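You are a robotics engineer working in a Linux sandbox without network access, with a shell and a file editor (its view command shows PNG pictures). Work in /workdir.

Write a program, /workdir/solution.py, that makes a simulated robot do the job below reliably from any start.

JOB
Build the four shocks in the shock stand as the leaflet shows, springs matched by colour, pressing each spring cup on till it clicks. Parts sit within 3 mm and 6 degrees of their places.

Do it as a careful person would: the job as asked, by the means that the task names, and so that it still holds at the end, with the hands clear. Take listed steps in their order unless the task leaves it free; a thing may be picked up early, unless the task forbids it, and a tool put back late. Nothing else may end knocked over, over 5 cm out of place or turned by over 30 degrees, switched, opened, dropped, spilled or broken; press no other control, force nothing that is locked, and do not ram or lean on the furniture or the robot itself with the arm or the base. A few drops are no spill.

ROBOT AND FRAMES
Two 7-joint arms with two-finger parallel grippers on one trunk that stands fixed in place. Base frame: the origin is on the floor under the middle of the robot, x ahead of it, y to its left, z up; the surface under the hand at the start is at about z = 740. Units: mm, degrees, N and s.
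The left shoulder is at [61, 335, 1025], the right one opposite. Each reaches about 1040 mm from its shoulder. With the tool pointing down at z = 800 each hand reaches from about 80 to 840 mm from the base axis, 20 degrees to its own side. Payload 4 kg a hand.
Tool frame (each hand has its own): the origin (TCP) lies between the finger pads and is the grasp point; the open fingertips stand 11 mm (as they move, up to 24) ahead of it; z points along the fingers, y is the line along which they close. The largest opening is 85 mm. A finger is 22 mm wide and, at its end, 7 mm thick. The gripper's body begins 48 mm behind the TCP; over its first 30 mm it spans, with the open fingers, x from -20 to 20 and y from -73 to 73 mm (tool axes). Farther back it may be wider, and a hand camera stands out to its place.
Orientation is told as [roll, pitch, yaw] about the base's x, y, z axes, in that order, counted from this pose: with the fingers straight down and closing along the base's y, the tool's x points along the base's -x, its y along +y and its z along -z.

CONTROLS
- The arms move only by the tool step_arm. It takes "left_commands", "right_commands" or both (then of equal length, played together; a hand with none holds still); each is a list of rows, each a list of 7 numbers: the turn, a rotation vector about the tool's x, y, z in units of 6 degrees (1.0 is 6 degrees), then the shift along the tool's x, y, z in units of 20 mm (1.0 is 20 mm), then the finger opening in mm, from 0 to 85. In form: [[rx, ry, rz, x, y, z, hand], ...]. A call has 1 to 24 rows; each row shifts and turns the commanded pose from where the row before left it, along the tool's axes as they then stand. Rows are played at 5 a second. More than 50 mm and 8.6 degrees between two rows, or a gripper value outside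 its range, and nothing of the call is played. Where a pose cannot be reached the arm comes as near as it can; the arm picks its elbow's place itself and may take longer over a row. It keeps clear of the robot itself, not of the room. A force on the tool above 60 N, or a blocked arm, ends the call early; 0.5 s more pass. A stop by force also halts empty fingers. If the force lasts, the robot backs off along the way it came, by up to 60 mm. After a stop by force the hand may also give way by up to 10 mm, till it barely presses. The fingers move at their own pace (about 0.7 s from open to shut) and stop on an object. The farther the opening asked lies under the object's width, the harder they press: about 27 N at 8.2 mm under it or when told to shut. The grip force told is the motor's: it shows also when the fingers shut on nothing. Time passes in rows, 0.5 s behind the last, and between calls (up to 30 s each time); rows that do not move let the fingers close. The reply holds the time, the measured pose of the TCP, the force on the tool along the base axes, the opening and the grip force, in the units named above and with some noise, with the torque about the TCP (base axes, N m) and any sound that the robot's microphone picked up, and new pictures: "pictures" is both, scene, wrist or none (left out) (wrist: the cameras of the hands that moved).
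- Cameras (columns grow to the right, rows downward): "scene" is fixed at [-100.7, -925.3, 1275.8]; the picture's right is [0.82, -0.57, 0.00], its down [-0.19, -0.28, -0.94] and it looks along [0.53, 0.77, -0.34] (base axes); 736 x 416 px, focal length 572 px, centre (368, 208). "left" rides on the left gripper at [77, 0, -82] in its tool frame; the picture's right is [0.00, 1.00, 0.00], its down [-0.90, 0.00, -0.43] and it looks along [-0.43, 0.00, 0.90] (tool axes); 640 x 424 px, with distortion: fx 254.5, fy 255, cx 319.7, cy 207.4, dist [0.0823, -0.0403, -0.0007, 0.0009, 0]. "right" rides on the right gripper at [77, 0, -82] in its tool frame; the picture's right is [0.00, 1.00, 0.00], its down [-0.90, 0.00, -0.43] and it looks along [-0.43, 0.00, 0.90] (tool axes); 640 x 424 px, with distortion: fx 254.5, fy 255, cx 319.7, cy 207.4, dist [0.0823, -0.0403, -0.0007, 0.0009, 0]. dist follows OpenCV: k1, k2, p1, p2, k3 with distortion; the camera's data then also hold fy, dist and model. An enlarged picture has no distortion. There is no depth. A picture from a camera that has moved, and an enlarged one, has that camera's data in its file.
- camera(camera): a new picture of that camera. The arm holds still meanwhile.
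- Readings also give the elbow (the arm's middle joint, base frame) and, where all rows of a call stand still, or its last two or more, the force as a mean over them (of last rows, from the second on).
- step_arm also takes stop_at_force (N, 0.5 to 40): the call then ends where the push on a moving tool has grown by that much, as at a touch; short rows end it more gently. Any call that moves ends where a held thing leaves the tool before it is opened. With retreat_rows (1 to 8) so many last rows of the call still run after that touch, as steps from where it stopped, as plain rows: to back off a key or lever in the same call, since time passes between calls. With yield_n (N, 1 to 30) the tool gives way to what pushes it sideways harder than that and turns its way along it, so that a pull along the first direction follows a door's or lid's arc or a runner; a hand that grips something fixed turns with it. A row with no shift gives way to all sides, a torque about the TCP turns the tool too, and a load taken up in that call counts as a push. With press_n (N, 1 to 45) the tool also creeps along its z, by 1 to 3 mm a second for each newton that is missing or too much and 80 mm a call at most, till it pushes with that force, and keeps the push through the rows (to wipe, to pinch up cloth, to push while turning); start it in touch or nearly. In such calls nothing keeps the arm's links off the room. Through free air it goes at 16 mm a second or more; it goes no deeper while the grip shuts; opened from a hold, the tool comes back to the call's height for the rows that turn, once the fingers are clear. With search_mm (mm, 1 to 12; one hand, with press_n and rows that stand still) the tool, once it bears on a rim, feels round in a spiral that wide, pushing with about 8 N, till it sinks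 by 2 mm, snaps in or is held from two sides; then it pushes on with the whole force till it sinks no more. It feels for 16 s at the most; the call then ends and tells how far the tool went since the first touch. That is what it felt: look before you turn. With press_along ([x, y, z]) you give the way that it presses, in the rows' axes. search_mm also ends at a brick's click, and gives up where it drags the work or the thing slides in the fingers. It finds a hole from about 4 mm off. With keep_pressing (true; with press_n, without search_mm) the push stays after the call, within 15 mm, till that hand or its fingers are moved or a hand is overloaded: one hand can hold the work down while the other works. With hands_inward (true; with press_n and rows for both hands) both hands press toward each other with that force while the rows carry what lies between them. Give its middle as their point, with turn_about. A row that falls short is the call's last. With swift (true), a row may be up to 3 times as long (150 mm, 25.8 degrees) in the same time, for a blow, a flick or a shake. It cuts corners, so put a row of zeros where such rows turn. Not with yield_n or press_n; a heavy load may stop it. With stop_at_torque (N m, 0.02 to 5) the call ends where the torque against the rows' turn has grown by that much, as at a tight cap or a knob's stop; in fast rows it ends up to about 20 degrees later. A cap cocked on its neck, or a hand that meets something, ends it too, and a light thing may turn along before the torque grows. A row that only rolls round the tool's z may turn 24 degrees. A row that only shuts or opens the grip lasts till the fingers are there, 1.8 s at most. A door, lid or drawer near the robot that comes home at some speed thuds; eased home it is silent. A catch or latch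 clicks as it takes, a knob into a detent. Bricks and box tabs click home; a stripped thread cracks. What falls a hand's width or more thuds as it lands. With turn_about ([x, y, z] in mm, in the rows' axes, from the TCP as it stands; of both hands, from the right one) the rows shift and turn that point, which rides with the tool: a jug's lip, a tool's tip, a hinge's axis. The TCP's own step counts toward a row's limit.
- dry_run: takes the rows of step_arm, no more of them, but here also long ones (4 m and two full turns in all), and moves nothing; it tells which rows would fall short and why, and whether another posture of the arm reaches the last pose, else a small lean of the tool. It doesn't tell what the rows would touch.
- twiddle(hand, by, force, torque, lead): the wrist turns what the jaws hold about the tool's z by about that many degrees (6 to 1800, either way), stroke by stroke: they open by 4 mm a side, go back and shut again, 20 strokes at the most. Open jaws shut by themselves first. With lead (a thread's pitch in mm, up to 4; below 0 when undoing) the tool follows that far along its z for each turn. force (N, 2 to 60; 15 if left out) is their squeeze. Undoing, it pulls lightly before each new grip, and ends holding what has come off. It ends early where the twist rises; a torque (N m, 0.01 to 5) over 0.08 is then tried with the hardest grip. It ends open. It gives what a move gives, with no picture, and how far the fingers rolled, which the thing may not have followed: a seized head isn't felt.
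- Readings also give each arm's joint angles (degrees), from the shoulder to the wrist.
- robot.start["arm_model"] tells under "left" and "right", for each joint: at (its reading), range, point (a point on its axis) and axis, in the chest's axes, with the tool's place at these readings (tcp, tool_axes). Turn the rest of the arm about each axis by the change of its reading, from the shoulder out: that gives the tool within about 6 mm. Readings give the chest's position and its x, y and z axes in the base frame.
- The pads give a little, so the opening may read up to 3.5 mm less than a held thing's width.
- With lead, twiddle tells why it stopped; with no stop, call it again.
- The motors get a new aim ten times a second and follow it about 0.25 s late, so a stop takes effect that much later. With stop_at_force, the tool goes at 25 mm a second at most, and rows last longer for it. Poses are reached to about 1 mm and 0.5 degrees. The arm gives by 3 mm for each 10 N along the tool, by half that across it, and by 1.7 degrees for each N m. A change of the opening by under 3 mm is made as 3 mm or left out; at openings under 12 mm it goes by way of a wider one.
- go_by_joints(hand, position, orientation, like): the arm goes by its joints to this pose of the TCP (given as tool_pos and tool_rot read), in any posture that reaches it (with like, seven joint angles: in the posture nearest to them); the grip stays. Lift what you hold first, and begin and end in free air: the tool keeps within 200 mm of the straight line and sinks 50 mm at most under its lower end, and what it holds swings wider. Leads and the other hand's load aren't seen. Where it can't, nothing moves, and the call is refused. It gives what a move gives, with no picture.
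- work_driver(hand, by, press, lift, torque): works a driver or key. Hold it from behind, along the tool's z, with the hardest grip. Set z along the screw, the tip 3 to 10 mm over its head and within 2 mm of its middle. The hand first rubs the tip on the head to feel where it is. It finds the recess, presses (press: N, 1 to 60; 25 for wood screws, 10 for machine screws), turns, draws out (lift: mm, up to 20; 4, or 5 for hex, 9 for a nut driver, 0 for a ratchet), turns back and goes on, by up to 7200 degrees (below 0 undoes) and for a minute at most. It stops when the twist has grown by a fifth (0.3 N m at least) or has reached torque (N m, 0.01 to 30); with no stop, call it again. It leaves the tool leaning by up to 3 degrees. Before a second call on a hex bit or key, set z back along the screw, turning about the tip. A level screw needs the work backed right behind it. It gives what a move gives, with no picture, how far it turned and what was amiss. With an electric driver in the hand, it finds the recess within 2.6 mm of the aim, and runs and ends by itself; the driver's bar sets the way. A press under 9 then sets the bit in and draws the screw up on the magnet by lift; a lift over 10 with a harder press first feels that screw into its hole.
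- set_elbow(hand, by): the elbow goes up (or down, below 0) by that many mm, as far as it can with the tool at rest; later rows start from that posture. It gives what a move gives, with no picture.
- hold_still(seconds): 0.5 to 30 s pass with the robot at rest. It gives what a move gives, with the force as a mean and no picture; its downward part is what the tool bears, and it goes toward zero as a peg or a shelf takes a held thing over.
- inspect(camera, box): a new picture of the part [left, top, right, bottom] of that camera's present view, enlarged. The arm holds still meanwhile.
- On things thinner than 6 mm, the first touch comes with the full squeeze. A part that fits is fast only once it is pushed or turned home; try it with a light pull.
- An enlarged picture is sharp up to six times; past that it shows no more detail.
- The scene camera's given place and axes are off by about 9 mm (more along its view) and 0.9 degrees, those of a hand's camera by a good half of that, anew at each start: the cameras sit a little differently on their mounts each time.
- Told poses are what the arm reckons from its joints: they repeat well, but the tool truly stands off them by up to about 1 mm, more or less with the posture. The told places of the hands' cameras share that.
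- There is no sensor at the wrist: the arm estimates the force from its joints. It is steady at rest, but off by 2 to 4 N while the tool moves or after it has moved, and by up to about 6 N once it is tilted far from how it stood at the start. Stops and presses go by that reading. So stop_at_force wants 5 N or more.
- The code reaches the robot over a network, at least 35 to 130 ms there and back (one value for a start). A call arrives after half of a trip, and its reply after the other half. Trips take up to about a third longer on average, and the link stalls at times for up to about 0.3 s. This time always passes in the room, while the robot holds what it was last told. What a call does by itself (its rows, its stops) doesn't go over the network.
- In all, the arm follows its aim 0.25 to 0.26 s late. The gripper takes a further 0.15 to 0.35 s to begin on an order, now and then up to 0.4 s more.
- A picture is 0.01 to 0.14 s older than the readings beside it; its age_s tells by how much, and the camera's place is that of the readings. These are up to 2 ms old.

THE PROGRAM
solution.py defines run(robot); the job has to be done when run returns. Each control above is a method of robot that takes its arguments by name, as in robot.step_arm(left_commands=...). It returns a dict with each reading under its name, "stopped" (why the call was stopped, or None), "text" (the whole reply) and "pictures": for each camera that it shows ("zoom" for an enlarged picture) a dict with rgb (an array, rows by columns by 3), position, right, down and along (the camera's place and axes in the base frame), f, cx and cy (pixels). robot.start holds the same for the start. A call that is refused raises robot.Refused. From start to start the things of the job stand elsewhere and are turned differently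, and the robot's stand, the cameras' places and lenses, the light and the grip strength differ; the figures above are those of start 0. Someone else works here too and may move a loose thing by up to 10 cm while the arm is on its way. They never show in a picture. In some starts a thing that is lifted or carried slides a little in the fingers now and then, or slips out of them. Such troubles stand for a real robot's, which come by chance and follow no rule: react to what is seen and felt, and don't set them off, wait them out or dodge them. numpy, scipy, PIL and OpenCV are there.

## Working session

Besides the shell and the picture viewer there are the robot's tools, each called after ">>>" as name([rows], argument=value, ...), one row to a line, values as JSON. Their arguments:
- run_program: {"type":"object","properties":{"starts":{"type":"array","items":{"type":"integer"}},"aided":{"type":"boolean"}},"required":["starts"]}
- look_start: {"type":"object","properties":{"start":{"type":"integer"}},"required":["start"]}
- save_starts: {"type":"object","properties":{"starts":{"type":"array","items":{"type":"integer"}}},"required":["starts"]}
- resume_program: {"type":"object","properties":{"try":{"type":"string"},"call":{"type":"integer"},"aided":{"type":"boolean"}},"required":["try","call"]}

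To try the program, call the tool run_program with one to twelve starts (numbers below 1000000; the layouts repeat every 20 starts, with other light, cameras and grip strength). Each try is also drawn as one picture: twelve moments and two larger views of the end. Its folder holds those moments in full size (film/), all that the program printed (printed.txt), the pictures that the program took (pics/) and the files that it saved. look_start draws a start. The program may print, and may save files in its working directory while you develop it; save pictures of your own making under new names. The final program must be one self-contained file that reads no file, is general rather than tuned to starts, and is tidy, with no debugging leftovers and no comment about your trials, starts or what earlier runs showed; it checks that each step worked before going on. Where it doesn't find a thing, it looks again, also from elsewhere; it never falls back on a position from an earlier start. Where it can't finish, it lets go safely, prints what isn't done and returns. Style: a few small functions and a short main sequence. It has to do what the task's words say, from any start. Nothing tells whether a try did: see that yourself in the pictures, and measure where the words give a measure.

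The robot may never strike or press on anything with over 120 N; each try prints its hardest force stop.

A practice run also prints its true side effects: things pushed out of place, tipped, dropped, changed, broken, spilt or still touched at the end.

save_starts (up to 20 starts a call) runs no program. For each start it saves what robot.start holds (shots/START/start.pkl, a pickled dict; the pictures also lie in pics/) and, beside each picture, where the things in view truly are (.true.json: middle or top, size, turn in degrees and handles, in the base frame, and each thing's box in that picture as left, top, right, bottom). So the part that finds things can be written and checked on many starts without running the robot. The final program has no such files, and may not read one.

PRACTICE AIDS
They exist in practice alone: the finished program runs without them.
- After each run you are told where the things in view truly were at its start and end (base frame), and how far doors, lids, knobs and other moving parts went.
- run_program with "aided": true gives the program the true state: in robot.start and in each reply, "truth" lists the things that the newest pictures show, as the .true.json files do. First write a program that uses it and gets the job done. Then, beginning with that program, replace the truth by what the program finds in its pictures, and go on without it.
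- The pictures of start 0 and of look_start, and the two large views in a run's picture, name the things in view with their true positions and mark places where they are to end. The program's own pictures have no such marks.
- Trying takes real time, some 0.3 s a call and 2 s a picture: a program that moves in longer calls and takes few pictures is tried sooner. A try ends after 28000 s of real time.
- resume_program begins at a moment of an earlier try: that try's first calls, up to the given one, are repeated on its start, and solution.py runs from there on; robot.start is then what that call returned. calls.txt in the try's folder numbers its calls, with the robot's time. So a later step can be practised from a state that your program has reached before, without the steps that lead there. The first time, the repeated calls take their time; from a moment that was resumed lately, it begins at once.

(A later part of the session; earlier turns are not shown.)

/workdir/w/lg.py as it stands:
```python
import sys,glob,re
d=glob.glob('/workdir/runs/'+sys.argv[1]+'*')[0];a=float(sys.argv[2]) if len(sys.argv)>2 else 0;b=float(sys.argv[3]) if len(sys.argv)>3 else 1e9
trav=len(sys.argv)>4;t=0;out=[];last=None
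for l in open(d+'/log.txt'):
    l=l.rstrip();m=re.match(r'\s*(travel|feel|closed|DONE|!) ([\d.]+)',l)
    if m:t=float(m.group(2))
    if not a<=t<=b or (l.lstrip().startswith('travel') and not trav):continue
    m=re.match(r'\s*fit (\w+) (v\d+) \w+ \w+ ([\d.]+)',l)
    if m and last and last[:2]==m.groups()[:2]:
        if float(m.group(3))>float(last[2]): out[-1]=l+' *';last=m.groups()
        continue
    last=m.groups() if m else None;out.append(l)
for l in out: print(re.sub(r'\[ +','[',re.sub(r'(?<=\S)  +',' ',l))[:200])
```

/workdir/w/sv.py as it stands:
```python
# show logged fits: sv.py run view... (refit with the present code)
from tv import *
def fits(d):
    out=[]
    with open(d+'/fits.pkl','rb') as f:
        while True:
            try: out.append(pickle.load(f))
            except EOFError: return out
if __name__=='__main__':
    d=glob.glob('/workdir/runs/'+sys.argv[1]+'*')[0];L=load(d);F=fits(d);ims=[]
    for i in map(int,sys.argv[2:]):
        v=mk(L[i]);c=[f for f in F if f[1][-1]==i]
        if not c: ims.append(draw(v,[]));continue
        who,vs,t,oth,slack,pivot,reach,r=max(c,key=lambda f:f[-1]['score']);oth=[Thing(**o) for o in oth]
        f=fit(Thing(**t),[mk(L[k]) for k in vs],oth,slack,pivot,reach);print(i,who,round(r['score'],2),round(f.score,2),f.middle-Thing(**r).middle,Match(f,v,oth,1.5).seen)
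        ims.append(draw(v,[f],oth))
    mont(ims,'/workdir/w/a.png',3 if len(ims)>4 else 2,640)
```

>>> run_program(starts=[101,103,104,106,108,109,110,112,114,115], aided=true)

```text
start 101: the program ran to its end; ended at 727 s after 415 calls; force stops 0; side effects: none; picture: runs/011_start101/film.png
truly, at the start (base frame, mm): shock stand middle [501.0, 20.0, 757.0], turned 45.0 degrees; short shock absorber middle [532.0, 362.0, 764.0], turned 102.0 degrees; long shock absorber middle [551.0, 319.0, 764.0], turned 102.0 degrees; long shock absorber middle [560.0, 274.0, 764.0], turned 102.0 degrees; short shock absorber middle [561.0, 227.0, 764.0], turned 102.0 degrees; long coil spring middle [550.0, -151.0, 782.0], turned -90.0 degrees; short coil spring middle [550.0, -197.0, 773.0], turned -90.0 degrees; short coil spring middle [550.0, -243.0, 773.0], turned -90.0 degrees; long coil spring middle [570.0, -359.0, 752.0], turned -1.0 degrees; spring cup middle [468.0, -128.0, 752.0], turned -139.0 degrees; spring cup middle [490.0, -197.0, 752.0], turned -90.0 degrees; spring cup middle [490.0, -243.0, 752.0], turned -90.0 degrees; spring cup middle [490.0, -289.0, 752.0], turned -90.0 degrees; peg board middle [520.0, -220.0, 751.0], turned -90.0 degrees; notched board middle [556.0, 297.0, 752.0], turned -78.0 degrees; leaflet middle [779.0, 55.0, 873.0], turned -89.0 degrees
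truly, at the end (base frame, mm): shock stand middle [501.0, 20.0, 757.0], turned 45.0 degrees; short shock absorber middle [455.0, -26.0, 806.0], turned 41.0 degrees; long shock absorber middle [548.0, 67.0, 815.0], turned 45.0 degrees; long shock absorber middle [517.0, 36.0, 815.0], turned 43.0 degrees; short shock absorber middle [486.0, 5.0, 806.0], turned 45.0 degrees; long coil spring middle [549.0, 68.0, 820.0], turned -72.0 degrees; short coil spring middle [486.0, 5.0, 811.0], turned -99.0 degrees; short coil spring middle [455.0, -26.0, 811.0], turned -72.0 degrees; long coil spring middle [517.0, 36.0, 820.0], turned -61.0 degrees; spring cup middle [548.0, 67.0, 860.0], turned -96.0 degrees; spring cup middle [455.0, -26.0, 842.0], turned -79.0 degrees; spring cup middle [486.0, 5.0, 842.0], turned -82.0 degrees; spring cup middle [517.0, 36.0, 860.0], turned -89.0 degrees; notched board middle [556.0, 297.0, 752.0], turned -78.0 degrees; peg board middle [519.0, -220.0, 751.0], turned -90.0 degrees; sensor plug middle [634.0, 535.0, 746.0], turned 90.0 degrees
305 Trying again: the shock caught on the way to its seat.

start 103: the program ran to its end; ended at 700 s after 408 calls; force stops 0; side effects: none; picture: runs/011_start103/film.png
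truly, at the start (base frame, mm): shock stand middle [534.0, -8.0, 757.0], turned -58.0 degrees; short shock absorber middle [547.0, 322.0, 764.0], turned 87.0 degrees; long shock absorber middle [554.0, 276.0, 764.0], turned 87.0 degrees; long shock absorber middle [552.0, 230.0, 764.0], turned 87.0 degrees; short shock absorber middle [541.0, 184.0, 764.0], turned 87.0 degrees; long coil spring middle [565.0, -199.0, 782.0], turned -100.0 degrees; short coil spring middle [557.0, -244.0, 773.0], turned -100.0 degrees; short coil spring middle [549.0, -290.0, 773.0], turned -100.0 degrees; long coil spring middle [614.0, -346.0, 752.0], turned 83.0 degrees; spring cup middle [479.0, -167.0, 752.0], turned 23.0 degrees; spring cup middle [498.0, -234.0, 752.0], turned -100.0 degrees; spring cup middle [490.0, -280.0, 752.0], turned -100.0 degrees; spring cup middle [482.0, -325.0, 752.0], turned -100.0 degrees; peg board middle [524.0, -262.0, 751.0], turned -100.0 degrees; notched board middle [554.0, 253.0, 752.0], turned -93.0 degrees; leaflet middle [768.0, 29.0, 873.0], turned -90.0 degrees
truly, at the end (base frame, mm): shock stand middle [534.0, -8.0, 757.0], turned -58.0 degrees; short shock absorber middle [499.0, 48.0, 806.0], turned -69.0 degrees; long shock absorber middle [568.0, -64.0, 815.0], turned -53.0 degrees; long shock absorber middle [545.0, -27.0, 815.0], turned -55.0 degrees; short shock absorber middle [522.0, 11.0, 806.0], turned -58.0 degrees; long coil spring middle [568.0, -64.0, 820.0], turned -51.0 degrees; short coil spring middle [499.0, 49.0, 811.0], turned -76.0 degrees; short coil spring middle [522.0, 11.0, 811.0], turned -44.0 degrees; long coil spring middle [546.0, -28.0, 820.0], turned 157.0 degrees; spring cup middle [499.0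, 48.0, 842.0], turned 92.0 degrees; spring cup middle [568.0, -64.0, 860.0], turned -50.0 degrees; spring cup middle [522.0, 11.0, 842.0], turned -51.0 degrees; spring cup middle [545.0, -27.0, 860.0], turned -55.0 degrees; peg board middle [524.0, -262.0, 751.0], turned -100.0 degrees; notched board middle [555.0, 254.0, 752.0], turned -92.0 degrees; sensor plug middle [634.0, 485.0, 746.0], turned 90.0 degrees

start 104: the program ran to its end; ended at 670 s after 392 calls; force stops 0; side effects: none; picture: runs/011_start104/film.png
truly, at the start (base frame, mm): shock stand middle [457.0, 59.0, 757.0], turned 133.0 degrees; short shock absorber middle [453.0, 359.0, 764.0], turned 92.0 degrees; long shock absorber middle [464.0, 314.0, 764.0], turned 92.0 degrees; long shock absorber middle [466.0, 268.0, 764.0], turned 92.0 degrees; short shock absorber middle [458.0, 222.0, 764.0], turned 92.0 degrees; long coil spring middle [506.0, -153.0, 782.0], turned -96.0 degrees; short coil spring middle [501.0, -199.0, 773.0], turned -96.0 degrees; short coil spring middle [527.0, -252.0, 773.0], turned -96.0 degrees; long coil spring middle [514.0, -294.0, 782.0], turned -25.0 degrees; spring cup middle [410.0, -132.0, 750.0], turned -145.0 degrees; spring cup middle [462.0, -167.0, 752.0], turned 121.0 degrees; spring cup middle [412.0, -232.0, 752.0], turned 143.0 degrees; spring cup middle [432.0, -284.0, 752.0], turned -96.0 degrees; peg board middle [469.0, -218.0, 751.0], turned -96.0 degrees; leaflet middle [698.0, 73.0, 873.0], turned -92.0 degrees; notched board middle [466.0, 291.0, 752.0], turned -88.0 degrees
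truly, at the end (base frame, mm): shock stand middle [457.0, 59.0, 757.0], turned 133.0 degrees; short shock absorber middle [502.0, 11.0, 806.0], turned -47.0 degrees; long shock absorber middle [442.0, 75.0, 815.0], turned -48.0 degrees; long shock absorber middle [412.0, 107.0, 815.0], turned -49.0 degrees; short shock absorber middle [472.0, 43.0, 806.0], turned -50.0 degrees; long coil spring middle [442.0, 76.0, 820.0], turned -41.0 degrees; short coil spring middle [471.0, 44.0, 811.0], turned -56.0 degrees; short coil spring middle [503.0, 11.0, 811.0], turned -57.0 degrees; long coil spring middle [412.0, 107.0, 820.0], turned 43.0 degrees; spring cup middle [412.0, 107.0, 860.0], turned 148.0 degrees; spring cup middle [502.0, 11.0, 842.0], turned 141.0 degrees; spring cup middle [442.0, 75.0, 860.0], turned -130.0 degrees; spring cup middle [472.0, 43.0, 842.0], turned -57.0 degrees; notched board middle [466.0, 291.0, 752.0], turned -88.0 degrees; sensor plug middle [584.0, 535.0, 746.0], turned 90.0 degrees; peg board middle [469.0, -219.0, 751.0], turned -96.0 degrees

start 106: the program ran to its end; ended at 898 s after 489 calls; force stops 0; side effects: none; picture: runs/011_start106/film.png
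truly, at the start (base frame, mm): shock stand middle [553.0, 129.0, 757.0], turned 105.0 degrees; short shock absorber middle [483.0, 453.0, 764.0], turned 87.0 degrees; long shock absorber middle [490.0, 406.0, 764.0], turned 87.0 degrees; long shock absorber middle [487.0, 360.0, 764.0], turned 87.0 degrees; short shock absorber middle [475.0, 315.0, 764.0], turned 87.0 degrees; long coil spring middle [506.0, -48.0, 782.0], turned 10.0 degrees; short coil spring middle [550.0, -97.0, 773.0], turned -90.0 degrees; short coil spring middle [576.0, -143.0, 773.0], turned 38.0 degrees; long coil spring middle [618.0, -195.0, 752.0], turned 88.0 degrees; spring cup middle [457.0, -16.0, 749.0], turned -5.0 degrees; spring cup middle [490.0, -97.0, 752.0], turned -90.0 degrees; spring cup middle [490.0, -143.0, 752.0], turned -90.0 degrees; spring cup middle [490.0, -189.0, 752.0], turned -90.0 degrees; notched board middle [489.0, 383.0, 752.0], turned -93.0 degrees; peg board middle [520.0, -120.0, 751.0], turned -90.0 degrees; leaflet middle [783.0, 167.0, 873.0], turned -79.0 degrees
truly, at the end (base frame, mm): shock stand middle [553.0, 129.0, 757.0], turned 105.0 degrees; short shock absorber middle [570.0, 66.0, 806.0], turned -75.0 degrees; long shock absorber middle [536.0, 192.0, 815.0], turned 103.0 degrees; long shock absorber middle [547.0, 150.0, 815.0], turned 113.0 degrees; short shock absorber middle [559.0, 108.0, 806.0], turned 107.0 degrees; long coil spring middle [535.0, 193.0, 820.0], turned -60.0 degrees; short coil spring middle [559.0, 109.0, 811.0], turned -102.0 degrees; short coil spring middle [569.0, 66.0, 811.0], turned 36.0 degrees; long coil spring middle [547.0, 150.0, 820.0], turned 110.0 degrees; spring cup middle [536.0, 192.0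, 860.0], turned 18.0 degrees; spring cup middle [570.0, 66.0, 842.0], turned -154.0 degrees; spring cup middle [559.0, 108.0, 842.0], turned -72.0 degrees; spring cup middle [547.0, 150.0, 860.0], turned -88.0 degrees; notched board middle [489.0, 383.0, 752.0], turned -93.0 degrees; sensor plug middle [635.0, 635.0, 746.0], turned 90.0 degrees; peg board middle [519.0, -120.0, 751.0], turned -90.0 degrees
129 Trying again: the fingers did not close on the shock.
155 Trying again: the fingers did not close on the shock.
359 Trying again: the shock caught on the way to its seat.
604 Trying again: the part left the fingers.
746 Trying again: the part left the fingers.

start 108: the program ran to its end; ended at 698 s after 399 calls; force stops 0; side effects: none; picture: runs/011_start108/film.png
truly, at the start (base frame, mm): shock stand middle [456.0, -30.0, 757.0], turned 36.0 degrees; short shock absorber middle [441.0, 250.0, 764.0], turned 104.0 degrees; long shock absorber middle [461.0, 208.0, 764.0], turned 104.0 degrees; long shock absorber middle [472.0, 163.0, 764.0], turned 104.0 degrees; short shock absorber middle [474.0, 116.0, 764.0], turned 104.0 degrees; long coil spring middle [576.0, -241.0, 752.0], turned 87.0 degrees; short coil spring middle [500.0, -297.0, 773.0], turned -90.0 degrees; short coil spring middle [500.0, -343.0, 773.0], turned -90.0 degrees; long coil spring middle [500.0, -389.0, 782.0], turned -90.0 degrees; spring cup middle [410.0, -240.0, 752.0], turned 83.0 degrees; spring cup middle [440.0, -297.0, 752.0], turned -90.0 degrees; spring cup middle [412.0, -341.0, 752.0], turned -55.0 degrees; spring cup middle [440.0, -389.0, 752.0], turned -90.0 degrees; notched board middle [467.0, 185.0, 752.0], turned -76.0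 degrees; peg board middle [470.0, -320.0, 751.0], turned -90.0 degrees; leaflet middle [717.0, -65.0, 873.0], turned -88.0 degrees
truly, at the end (base frame, mm): shock stand middle [456.0, -30.0, 757.0], turned 36.0 degrees; short shock absorber middle [402.0, -69.0, 806.0], turned 35.0 degrees; long shock absorber middle [509.0, 9.0, 815.0], turned 34.0 degrees; long shock absorber middle [473.0, -18.0, 815.0], turned 35.0 degrees; short shock absorber middle [438.0, -43.0, 806.0], turned 35.0 degrees; long coil spring middle [509.0, 8.0, 820.0], turned 51.0 degrees; short coil spring middle [402.0, -69.0, 811.0], turned -76.0 degrees; short coil spring middle [438.0, -43.0, 811.0], turned -98.0 degrees; long coil spring middle [473.0, -18.0, 820.0], turned -48.0 degrees; spring cup middle [402.0, -69.0, 842.0], turned 102.0 degrees; spring cup middle [509.0, 9.0, 860.0], turned -41.0 degrees; spring cup middle [473.0, -18.0, 860.0], turned -42.0 degrees; spring cup middle [438.0, -43.0, 842.0], turned -92.0 degrees; peg board middle [470.0, -320.0, 751.0], turned -90.0 degrees; sensor plug middle [584.0, 435.0, 746.0], turned 90.0 degrees; sensor plug middle [584.0, 477.0, 746.0], turned 90.0 degrees

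start 109: the program ran to its end; ended at 788 s after 426 calls; force stops 0; side effects: none; picture: runs/011_start109/film.png
truly, at the start (base frame, mm): shock stand middle [430.0, 27.0, 757.0], turned 152.0 degrees; short shock absorber middle [480.0, 365.0, 764.0], turned 92.0 degrees; long shock absorber middle [490.0, 320.0, 764.0], turned 92.0 degrees; long shock absorber middle [491.0, 274.0, 764.0], turned 92.0 degrees; short shock absorber middle [484.0, 227.0, 764.0], turned 92.0 degrees; long coil spring middle [521.0, -84.0, 752.0], turned -179.0 degrees; short coil spring middle [512.0, -176.0, 773.0], turned -50.0 degrees; short coil spring middle [500.0, -243.0, 773.0], turned -90.0 degrees; long coil spring middle [500.0, -289.0, 782.0], turned -90.0 degrees; spring cup middle [400.0, -150.0, 750.0], turned 37.0 degrees; spring cup middle [440.0, -197.0, 752.0], turned -90.0 degrees; spring cup middle [440.0, -243.0, 752.0], turned -90.0 degrees; spring cup middle [440.0, -289.0, 752.0], turned -90.0 degrees; leaflet middle [721.0, 111.0, 873.0], turned -96.0 degrees; notched board middle [492.0, 297.0, 752.0], turned -88.0 degrees; peg board middle [470.0, -220.0, 751.0], turned -90.0 degrees
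truly, at the end (base frame, mm): shock stand middle [430.0, 27.0, 757.0], turned 152.0 degrees; short shock absorber middle [488.0, -4.0, 806.0], turned -30.0 degrees; long shock absorber middle [411.0, 37.0, 815.0], turned -33.0 degrees; long shock absorber middle [372.0, 59.0, 815.0], turned -26.0 degrees; short shock absorber middle [449.0, 16.0, 806.0], turned -37.0 degrees; long coil spring middle [411.0, 37.0, 820.0], turned 16.0 degrees; short coil spring middle [489.0, -4.0, 811.0], turned 10.0 degrees; short coil spring middle [450.0, 16.0, 811.0], turned -44.0 degrees; long coil spring middle [372.0, 58.0, 820.0], turned -5.0 degrees; spring cup middle [372.0, 59.0, 860.0], turned 125.0 degrees; spring cup middle [411.0, 37.0, 860.0], turned -8.0 degrees; spring cup middle [488.0, -4.0, 842.0], turned -18.0 degrees; spring cup middle [449.0, 16.0, 842.0], turned -84.0 degrees; notched board middle [492.0, 294.0, 752.0], turned -88.0 degrees; sensor plug middle [584.0, 535.0, 746.0], turned 90.0 degrees; peg board middle [468.0, -220.0, 751.0], turned -91.0 degrees
592 Trying again: the cup is no longer where it was.

start 110: the program ran to its end; ended at 685 s after 411 calls; force stops 0; side effects: none; picture: runs/011_start110/film.png
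truly, at the start (base frame, mm): shock stand middle [528.0, -12.0, 757.0], turned 53.0 degrees; short shock absorber middle [491.0, 312.0, 764.0], turned 108.0 degrees; long shock absorber middle [514.0, 271.0, 764.0], turned 108.0 degrees; long shock absorber middle [528.0, 228.0, 764.0], turned 108.0 degrees; short shock absorber middle [534.0, 181.0, 764.0], turned 108.0 degrees; long coil spring middle [618.0, -204.0, 752.0], turned 91.0 degrees; short coil spring middle [550.0, -247.0, 773.0], turned -90.0 degrees; short coil spring middle [550.0, -293.0, 773.0], turned -90.0 degrees; long coil spring middle [540.0, -409.0, 752.0], turned -4.0 degrees; spring cup middle [449.0, -211.0, 749.0], turned -93.0 degrees; spring cup middle [490.0, -247.0, 752.0], turned -90.0 degrees; spring cup middle [490.0, -293.0, 752.0], turned -90.0 degrees; spring cup middle [490.0, -339.0, 752.0], turned -90.0 degrees; notched board middle [522.0, 250.0, 752.0], turned -72.0 degrees; peg board middle [520.0, -270.0, 751.0], turned -90.0 degrees; leaflet middle [756.0, -28.0, 873.0], turned -85.0 degrees
truly, at the end (base frame, mm): shock stand middle [528.0, -12.0, 757.0], turned 53.0 degrees; short shock absorber middle [489.0, -65.0, 806.0], turned 52.0 degrees; long shock absorber middle [568.0, 41.0, 815.0], turned 51.0 degrees; long shock absorber middle [541.0, 5.0, 815.0], turned 53.0 degrees; short shock absorber middle [515.0, -30.0, 806.0], turned 55.0 degrees; long coil spring middle [541.0, 5.0, 820.0], turned -142.0 degrees; short coil spring middle [490.0, -65.0, 811.0], turned -74.0 degrees; short coil spring middle [515.0, -30.0, 811.0], turned -66.0 degrees; long coil spring middle [568.0, 40.0, 820.0], turned -21.0 degrees; spring cup middle [568.0, 41.0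, 860.0], turned -24.0 degrees; spring cup middle [541.0, 5.0, 860.0], turned -38.0 degrees; spring cup middle [515.0, -30.0, 842.0], turned -82.0 degrees; spring cup middle [489.0, -65.0, 842.0], turned -96.0 degrees; peg board middle [519.0, -270.0, 751.0], turned -90.0 degrees; notched board middle [522.0, 250.0, 752.0], turned -72.0 degrees; sensor plug middle [634.0, 485.0, 746.0], turned 90.0 degrees

start 112: the program ran to its end; ended at 644 s after 301 calls; force stops 0; side effects: none; picture: runs/011_start112/film.png
truly, at the start (base frame, mm): shock stand middle [445.0, 128.0, 757.0], turned 170.0 degrees; short shock absorber middle [465.0, 462.0, 764.0], turned 76.0 degrees; long shock absorber middle [463.0, 415.0, 764.0], turned 76.0 degrees; long shock absorber middle [452.0, 371.0, 764.0], turned 76.0 degrees; short shock absorber middle [433.0, 328.0, 764.0], turned 76.0 degrees; long coil spring middle [508.0, 20.0, 752.0], turned -1.0 degrees; short coil spring middle [506.0, -102.0, 773.0], turned -96.0 degrees; short coil spring middle [527.0, -145.0, 773.0], turned -76.0 degrees; long coil spring middle [571.0, -210.0, 752.0], turned 80.0 degrees; spring cup middle [422.0, -19.0, 750.0], turned -177.0 degrees; spring cup middle [446.0, -96.0, 752.0], turned -96.0 degrees; spring cup middle [442.0, -141.0, 752.0], turned -96.0 degrees; spring cup middle [437.0, -187.0, 752.0], turned -96.0 degrees; peg board middle [474.0, -121.0, 751.0], turned -96.0 degrees; leaflet middle [698.0, 184.0, 873.0], turned -98.0 degrees; notched board middle [459.0, 393.0, 752.0], turned -104.0 degrees
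truly, at the end (base frame, mm): shock stand middle [445.0, 128.0, 757.0], turned 170.0 degrees; short shock absorber middle [467.0, 123.0, 806.0], turned -18.0 degrees; long shock absorber middle [423.0, 132.0, 815.0], turned -10.0 degrees; long shock absorber middle [410.0, 145.0, 813.0], turned -14.0 degrees; short shock absorber middle [510.0, 116.0, 806.0], turned -11.0 degrees; long coil spring middle [508.0, 20.0, 752.0], turned -1.0 degrees; short coil spring middle [506.0, -102.0, 773.0], turned -96.0 degrees; short coil spring middle [527.0, -145.0, 773.0], turned -76.0 degrees; long coil spring middle [571.0, -210.0, 752.0], turned 80.0 degrees; spring cup middle [422.0, -19.0, 750.0], turned -177.0 degrees; spring cup middle [446.0, -96.0, 752.0], turned -96.0 degrees; spring cup middle [442.0, -141.0, 752.0], turned -96.0 degrees; spring cup middle [437.0, -187.0, 752.0], turned -96.0 degrees; notched board middle [459.0, 392.0, 752.0], turned -104.0 degrees; sensor plug middle [584.0, 635.0, 746.0], turned 90.0 degrees; peg board middle [474.0, -121.0, 751.0], turned -96.0 degrees
324 Trying again: the shock caught on the way to its seat.
338 Trying again: the shock caught on the way to its seat.
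352 Trying again: the shock caught on the way to its seat.
355 Trying again: the part left the fingers.
633 Not done, 3 of 12 parts are in: no orange shock was found.

start 114: the program ran to its end; ended at 686 s after 412 calls; force stops 0; side effects: none; picture: runs/011_start114/film.png
truly, at the start (base frame, mm): shock stand middle [579.0, -65.0, 757.0], turned -38.0 degrees; short shock absorber middle [556.0, 248.0, 764.0], turned 74.0 degrees; long shock absorber middle [552.0, 202.0, 764.0], turned 74.0 degrees; long shock absorber middle [539.0, 157.0, 764.0], turned 74.0 degrees; short shock absorber middle [518.0, 116.0, 764.0], turned 74.0 degrees; long coil spring middle [603.0, -220.0, 782.0], turned 146.0 degrees; short coil spring middle [585.0, -271.0, 773.0], turned -2.0 degrees; short coil spring middle [577.0, -319.0, 773.0], turned -142.0 degrees; long coil spring middle [607.0, -394.0, 782.0], turned 115.0 degrees; spring cup middle [540.0, -239.0, 752.0], turned -96.0 degrees; spring cup middle [508.0, -279.0, 752.0], turned 169.0 degrees; spring cup middle [531.0, -331.0, 752.0], turned -96.0 degrees; spring cup middle [527.0, -376.0, 752.0], turned -96.0 degrees; peg board middle [563.0, -311.0, 751.0], turned -96.0 degrees; notched board middle [546.0, 179.0, 752.0], turned -106.0 degrees
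truly, at the end (base frame, mm): shock stand middle [579.0, -65.0, 757.0], turned -38.0 degrees; short shock absorber middle [527.0, -24.0, 806.0], turned -38.0 degrees; long shock absorber middle [631.0, -106.0, 815.0], turned -37.0 degrees; long shock absorber middle [597.0, -79.0, 815.0], turned -39.0 degrees; short shock absorber middle [562.0, -51.0, 806.0], turned -38.0 degrees; long coil spring middle [631.0, -106.0, 820.0], turned 96.0 degrees; short coil spring middle [562.0, -52.0, 811.0], turned 74.0 degrees; short coil spring middle [527.0, -24.0, 811.0], turned -82.0 degrees; long coil spring middle [596.0, -79.0, 820.0], turned -154.0 degrees; spring cup middle [597.0, -79.0, 860.0], turned -45.0 degrees; spring cup middle [562.0, -51.0, 842.0], turned -111.0 degrees; spring cup middle [527.0, -24.0, 842.0], turned -59.0 degrees; spring cup middle [631.0, -106.0, 860.0], turned -162.0 degrees; peg board middle [564.0, -311.0, 751.0], turned -96.0 degrees; sensor plug middle [684.0, 435.0, 746.0], turned 90.0 degrees; notched board middle [546.0, 178.0, 752.0], turned -106.0 degrees
238 Trying again: the shock caught on the way to its seat.
620 Trying again: the cup caught on the way to its seat.

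start 115: the program ran to its end; ended at 732 s after 421 calls; force stops 0; side effects: none; picture: runs/011_start115/film.png
truly, at the start (base frame, mm): shock stand middle [537.0, 133.0, 757.0], turned -82.0 degrees; short shock absorber middle [505.0, 460.0, 764.0], turned 84.0 degrees; long shock absorber middle [509.0, 413.0, 764.0], turned 84.0 degrees; long shock absorber middle [505.0, 367.0, 764.0], turned 84.0 degrees; short shock absorber middle [491.0, 323.0, 764.0], turned 84.0 degrees; long coil spring middle [660.0, -29.0, 752.0], turned 169.0 degrees; short coil spring middle [562.0, -125.0, 773.0], turned -95.0 degrees; short coil spring middle [558.0, -170.0, 773.0], turned -95.0 degrees; long coil spring middle [554.0, -216.0, 782.0], turned -95.0 degrees; spring cup middle [391.0, -47.0, 746.0], turned 96.0 degrees; spring cup middle [521.0, -110.0, 752.0], turned 92.0 degrees; spring cup middle [473.0, -148.0, 752.0], turned 127.0 degrees; spring cup middle [494.0, -211.0, 752.0], turned -95.0 degrees; peg board middle [530.0, -145.0, 751.0], turned -95.0 degrees; notched board middle [508.0, 390.0, 752.0], turned -96.0 degrees; leaflet middle [760.0, 207.0, 873.0], turned -86.0 degrees
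truly, at the end (base frame, mm): shock stand middle [537.0, 133.0, 757.0], turned -82.0 degrees; short shock absorber middle [528.0, 198.0, 806.0], turned 100.0 degrees; long shock absorber middle [546.0, 67.0, 815.0], turned -78.0 degrees; long shock absorber middle [540.0, 111.0, 815.0], turned 99.0 degrees; short shock absorber middle [534.0, 155.0, 806.0], turned -84.0 degrees; long coil spring middle [545.0, 68.0, 820.0], turned -138.0 degrees; short coil spring middle [528.0, 198.0, 811.0], turned -79.0 degrees; short coil spring middle [534.0, 156.0, 811.0], turned -88.0 degrees; long coil spring middle [540.0, 111.0, 820.0], turned -56.0 degrees; spring cup middle [528.0, 198.0, 842.0], turned 82.0 degrees; spring cup middle [546.0, 67.0, 860.0], turned 170.0 degrees; spring cup middle [540.0, 111.0, 860.0], turned 99.0 degrees; spring cup middle [534.0, 155.0, 842.0], turned -84.0 degrees; notched board middle [508.0, 390.0, 752.0], turned -96.0 degrees; peg board middle [530.0, -145.0, 751.0], turned -95.0 degrees; sensor plug middle [634.0, 635.0, 746.0], turned 90.0 degrees
631 Trying again: the fingers did not close on the cup.
```

```bash
cd /workdir; for s in 101 106 112 114; do echo == $s; python3 w/lg.py 011_start$s | grep -B5 "shock caught" | grep -v "  ! " | cut -c1-160; done
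```

```text
== 101
  closed 286.9 right 8.8 F -1.7 grip 32.4
    fit renew_stand v38 stand both 0.93 at [499.1 20.4 757. ] ax [0 0 100] moved [-0. -0.1 0. ] 0.0 err [-1.9 0.4 -0. ] tilt 0/0
    fit measure_held v39 shock orange 0.93 at [514.8 37.1 963.5] ax [0 1 100] moved [-2. 1.3 -1.1] 0.1 err [-0.2 -0.9 -1.5] tilt 0/1
    feel 305.3 right goal [516.7 35. 882.9] off [-0.8 0.5 12.6] F -0.6
Trying again: the shock caught on the way to its seat.
== 106
  closed 339.2 right 8.8 F 0.7 grip 28.1
    fit renew_stand v42 stand both 0.87 at [552.3 129.1 757. ] ax [0 0 100] moved [-0.1 -0.7 0. ] 0.0 err [-0.7 0.1 -0. ] tilt 0/0
    fit measure_held v43 shock orange 0.86 at [544.2 149.8 965.1] ax [0 0 100] moved [-2.8 -0.6 0.4] 0.2 err [-0.8 -0.2 0.1] tilt 0/0
    feel 359.4 right goal [542.8 149. 883. ] off [3.3 1.6 14.1] F -0.5
Trying again: the shock caught on the way to its seat.
== 112
  closed 306.3 right 8.8 F -1.9 grip 41.2
    fit renew_stand v41 stand both 0.95 at [445.9 128. 757. ] ax [0 0 100] moved [-0.1 -0.3 0. ] 0.0 err [0.9 0. -0. ] tilt 0/0
    fit measure_held v42 shock orange 0.93 at [382.4 142.1 963.8] ax [1 2 100] moved [0.7 2. -1.6] 0.8 err [0.4 -0.9 -1.2] tilt 1/1
    feel 323.6 right goal [379.8 138. 882.9] off [0.3 -1.1 12.9] F 1.1
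Trying again: the shock caught on the way to its seat.
    fit renew_stand v43 stand both 0.96 at [446.2 127.8 757. ] ax [0 0 100] moved [0.3 -0.2 0. ] 0.0 err [1.2 -0.2 -0. ] tilt 0/0
    fit measure_held v44 shock orange 0.80 at [382.9 142.3 960.1] ax [0 0 100] moved [1.8 1.9 -4. ] 0.2 err [1.9 2.3 6.1] tilt 0/1
    feel 337.5 right goal [378.2 135.7 886.9] off [0.7 -1. 9.3] F 1.4
Trying again: the shock caught on the way to its seat.
    fit renew_stand v45 stand both 0.94 at [446. 127.5 757. ] ax [0 0 100] moved [-0.2 -0.3 0. ] 0.0 err [1. -0.5 -0. ] tilt 0/0
    fit measure_held v46 shock orange 0.82 at [380.4 140.3 962.5] ax [0 -1 100] moved [-0.5 0.1 -1.6] 1.2 err [1.4 1.3 4.5] tilt 1/2
    feel 351.6 right goal [378.4 136.9 888.6] off [2.2 -0.4 7.2] F 1.6
Trying again: the shock caught on the way to its seat.
== 114
  closed 220.8 right 9.0 F 0.4 grip 44.0
    fit renew_stand v31 stand both 0.95 at [580.4 -66.6 757. ] ax [0 0 100] moved [0.3 -0.2 0. ] 0.0 err [1.4 -1.6 -0. ] tilt 0/0
    fit measure_held v32 shock blue 0.94 at [563.9 -52.7 955.3] ax [0 1 100] moved [1.1 -0.4 -0.7] 0.8 err [-0.1 -1.7 -0.7] tilt 1/1
    feel 238.4 right goal [561.7 -53.4 865.6] off [3.5 -0.6 12.5] F 0.0
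Trying again: the shock caught on the way to its seat.
```

```bash
cd /workdir/w; python3 lg.py 011_start112 352 400 | cut -c1-150 | head -12;  python3 sv.py 011_start112 42 44 46 47 50 51
```

```text
     ! 355.2 right [378. 137. 1041.1] F -0.1 w 0.0 stopped in row 1 (right hand): the held thing left the tool; the commanded pose is now the measured
Trying again: the part left the fingers.
    fit is_seated v47 shock orange 0.10 at [380.8 140.1 815. ] ax [-1 0 100] moved [-0.3 0.3 -0. ] 0.4 err [-29.2 -4.9 2. ] tilt 0/38
    fit renew_stand v48 stand both 0.63 at [446. 127.7 757. ] ax [0 0 100] moved [0. 0.2 0. ] 0.0 err [1. -0.3 -0. ] tilt 0/0
    fit is_seated v49 shock orange 0.17 at [379.6 142.9 814.7] ax [-2 5 100] moved [-1.6 3. -0.3] 3.0 err [-30.4 -2.1 1.7] tilt 3/38
    fit renew_stand v50 stand both 0.69 at [446.4 127.5 757. ] ax [0 0 100] moved [0.4 -0.2 0. ] 0.0 err [1.4 -0.5 -0. ] tilt 0/0
    fit is_seated v51 shock orange 0.00 at [381.5 139.7 815. ] ax [0 0 100] moved [0. 0. 0.] 0.0 err [-28.5 -5.3 2. ] tilt 0/38
  scan [378. 137. 755.] 85 v52 cpu 3.6
  scan [480. 127.5 755. ] 160 v54 cpu 11.1
      spring orange 0.87 at [509.3 20.8 751.9] ax [3 100 0] err [1.3 0.8 -0.1] tilt 90/90
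      cup dark 0.86 at [422.3 -17.5 750.8] ax [-21 35 91] err [0.3 1.5 0.8] tilt 24/26
  scan [480. 387.5 755. ] 160 v56 cpu 1.3
42 measure_held 0.93 0.93 [0. 0. 0.] 67
44 measure_held 0.8 0.8 [0. 0. 0.] 93
46 measure_held 0.82 0.82 [0. 0. 0.] 92
47 is_seated 0.1 0.1 [0. 0. 0.] 54
50 renew_stand 0.69 0.69 [0. 0. 0.] 367
51 is_seated 0.0 0.0 [0. 0. 0.] 47
```

View /workdir/w/a.png

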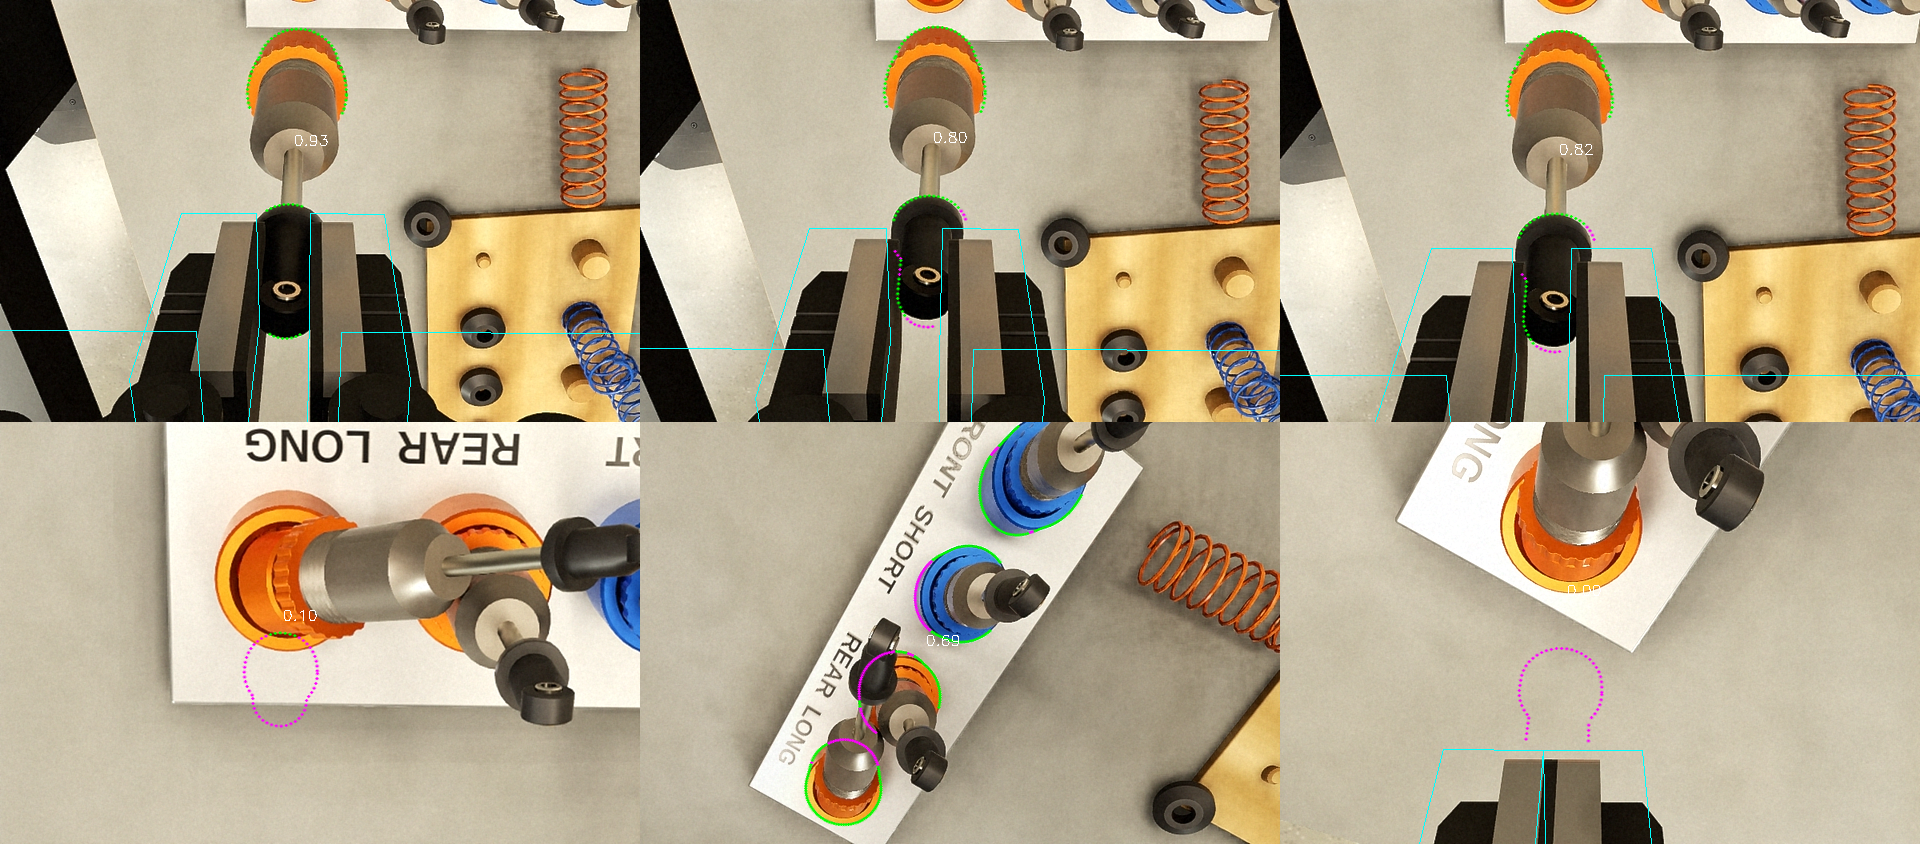

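```bash
cd /workdir; f(){ python3 w/lg.py 011_start$1 | grep -v "^      " | grep -B$3 -A$4 "$2" | grep -v "  ! " | cut -c1-165; }; f 106 "did not close" 3 0; echo; f 106 "left the fingers" 2 2; echo; f 109 "no longer" 3 3; echo; f 114 "cup caught" 5 3; echo;  f 115 "did not close" 3 4
```

```text
  pick left shock blue 0.67 at [476.4 314.4 762.4] ax [100 -5 0] heldax [100. 0. 0.] yaw 177 cpu 0.1
    fit pick v18 shock blue 0.83 at [475.5 314.4 761.8] ax [100 -5 0] moved [-0.9 0. -0.6] 0.1 err [0.5 -0.6 -2.2] tilt 90/90
    feel 124.6 left goal [433.5 316.6 776.6] off [0.3 -0.5 -0.4] F 1.5
Trying again: the fingers did not close on the shock.
--
  pick left shock blue 0.69 at [476. 317. 763.1] ax [100 -6 0] heldax [100. 0. 0.] yaw 176 cpu 0.1
    fit pick v21 shock blue 0.82 at [475.5 316.8 762.4] ax [100 -6 1] moved [-0.6 -0.1 -0.7] 0.6 err [0.5 -1.2 -1.6] tilt 89/90
    feel 151.4 left goal [449.5 318.5 777. ] off [1.1 -0.1 0.1] F 1.6
Trying again: the fingers did not close on the shock.

  closed 602.6 left 23.6 F 0.3 grip 28.0
Trying again: the part left the fingers.
  scan [505.3 -47.8 755. ] 85 v76 cpu 6.7
  scan [533.5 8.6 755. ] 85 v78 cpu 6.9
--
  closed 745.0 right 24.8 F -0.6 grip 28.0
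Trying again: the part left the fingers.
  scan [489. -143.3 755. ] 85 v94 cpu 1.5
  pick right cup dark 0.82 at [488.8 -143.1 752.8] ax [0 0 100] heldax [0. 0. -100.] yaw -123 cpu 1.0

  scan [439.1 -242.1 755. ] 85 v75 cpu 2.7
  pick right cup dark 0.66 at [440.8 -197.2 745.7] ax [0 0 100] heldax [14. 0. -99.] yaw -128 cpu 1.0
    fit pick v77 cup dark 0.39 at [438.9 -198.1 745.5] ax [6 1 100] moved [-1.9 -0.9 -0.2] 3.7 err [-0.1 -1.1 -6.5] tilt 4/0
Trying again: the cup is no longer where it was.
  scan [437.6 -199.5 755. ] 85 v78 cpu 4.3
  pick right cup dark 0.72 at [437.5 -242.5 753.1] ax [0 0 100] heldax [0. 0. -100.] yaw -121 cpu 1.0
    fit pick v80 cup dark 0.89 at [437.7 -242.3 752.7] ax [1 4 100] moved [0.3 0.2 -0.4] 2.2 err [-1.3 0.7 0.7] tilt 2/0

  closed 611.4 right 25.0 F -0.3 grip 44.2
    fit renew_stand v89 stand both 0.92 at [579.8 -66.1 757. ] ax [0 0 100] moved [0.4 0.4 -0. ] 0.0 err [0.8 -1.1 -0. ] tilt 0/0
    fit measure_held v90 cup dark 0.85 at [597.5 -82.8 906.8] ax [-4 1 100] moved [0.4 -2.4 -1.5] 2.4 err [1.5 -3.8 -3.2] tilt 2/3
    feel 620.0 right goal [597.5 -78.1 880.1] off [0.7 1.5 22.1] F 0.9
Trying again: the cup caught on the way to its seat.
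    fit renew_stand v91 stand both 0.91 at [579.8 -66.4 757. ] ax [0 0 100] moved [-0. -0.3 0. ] 0.0 err [0.8 -1.4 -0. ] tilt 0/0
    fit measure_held v92 cup dark 0.89 at [597.6 -80.3 907.8] ax [0 1 100] moved [0.4 -0.6 -0.7] 0.4 err [0.6 -4.3 -3.2] tilt 1/4
    feel 626.9 right goal [597.1 -77.9 880.8] off [0.6 -0.1 0.3] F 3.0

  pick right cup dark 0.97 at [520.1 -111.1 752.2] ax [0 0 100] heldax [0. 0. -100.] yaw -180 cpu 0.7
    fit pick v83 cup dark 0.92 at [519.5 -110.8 751.6] ax [4 -1 100] moved [-0.6 0.2 -0.5] 2.4 err [-1.5 -0.8 -0.4] tilt 2/0
    feel 627.0 right goal [519.5 -110.8 770.7] off [-0.7 -0.2 -0.8] F 2.4
Trying again: the fingers did not close on the cup.
  scan [519.5 -110.8 755. ] 85 v84 cpu 1.7
  scan [472.5 -148.9 755. ] 85 v86 cpu 1.0
  pick right cup dark 0.98 at [472.5 -149. 751.8] ax [0 0 100] heldax [0. 0. -100.] yaw -75 cpu 0.6
    fit pick v88 cup dark 0.96 at [472.7 -149.4 751.6] ax [-1 5 100] moved [0.2 -0.5 -0.3] 2.8 err [-0.3 -1.4 -0.4] tilt 3/0
```

```bash
cd /workdir/w; python3 lg.py 011_start115 626 735 | grep -v "fit \|feel\|closed" | cut -c1-130 | head -24; python3 lg.py 011_start106 590 606 | grep -v "^      " | cut -c1-150 | head -14;  python3 sv.py 011_start115 83 84 85 90
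```

```text
Trying again: the fingers did not close on the cup.
  scan [519.5 -110.8 755. ] 85 v84 cpu 1.7
      cup dark 0.97 at [472.5 -148.9 752.7] ax [0 0 100] err [-0.5 -0.9 0.7] tilt 0/0
      cup dark 0.86 at [527.3 -191.2 752.4] ax [0 0 100] err [-0.7 -1.2 0.4] tilt 0/0
  scan [472.5 -148.9 755. ] 85 v86 cpu 1.0
      cup dark 0.98 at [472.5 -149. 751.8] ax [0 0 100] err [-0.5 -1. -0.2] tilt 0/0
      cup dark 0.88 at [527.6 -191.5 751.1] ax [0 0 100] err [-0.4 -1.5 -0.9] tilt 0/0
  pick right cup dark 0.98 at [472.5 -149. 751.8] ax [0 0 100] heldax [0. 0. -100.] yaw -75 cpu 0.6
     ! 678.8 right [540.8 111.9 891. ] F 17.3 w 11.6 snap
DONE 683.2 cup 22.0
  scan [527.6 -191.5 755. ] 85 v92 cpu 1.0
      cup dark 0.96 at [527.3 -191.3 750.9] ax [0 0 100] err [-0.7 -1.3 -1.1] tilt 0/0
  pick right cup dark 0.96 at [527.3 -191.3 750.9] ax [0 0 100] heldax [0. 0. -100.] yaw 169 cpu 1.0
     ! 723.5 right [545.5 67.3 890.7] F 17.8 w 12.2 snap
DONE 728.4 cup 66.0
    fit pick v75 spring orange 0.89 at [505. -47.8 779.6] ax [0 -1 100] moved [-0.2 0.7 0.4] 0.4 err [-1. 0.2 -2.4] tilt 0/0
    feel 600.1 left goal [505. -47.8 815.7] off [0.5 0.9 -0.6] F 0.4
  closed 602.6 left 23.6 F 0.3 grip 28.0
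     ! 604.2 left [505.3 -47.8 866.3] F 0.3 w 0.0 stopped in row 4 (left hand): the held thing left the tool; the commanded pose is now the measured o
Trying again: the part left the fingers.
83 pick 0.92 0.92 [0. 0. 0.] 166
90 measure_held 0.83 0.83 [0. 0. 0.] 122
```

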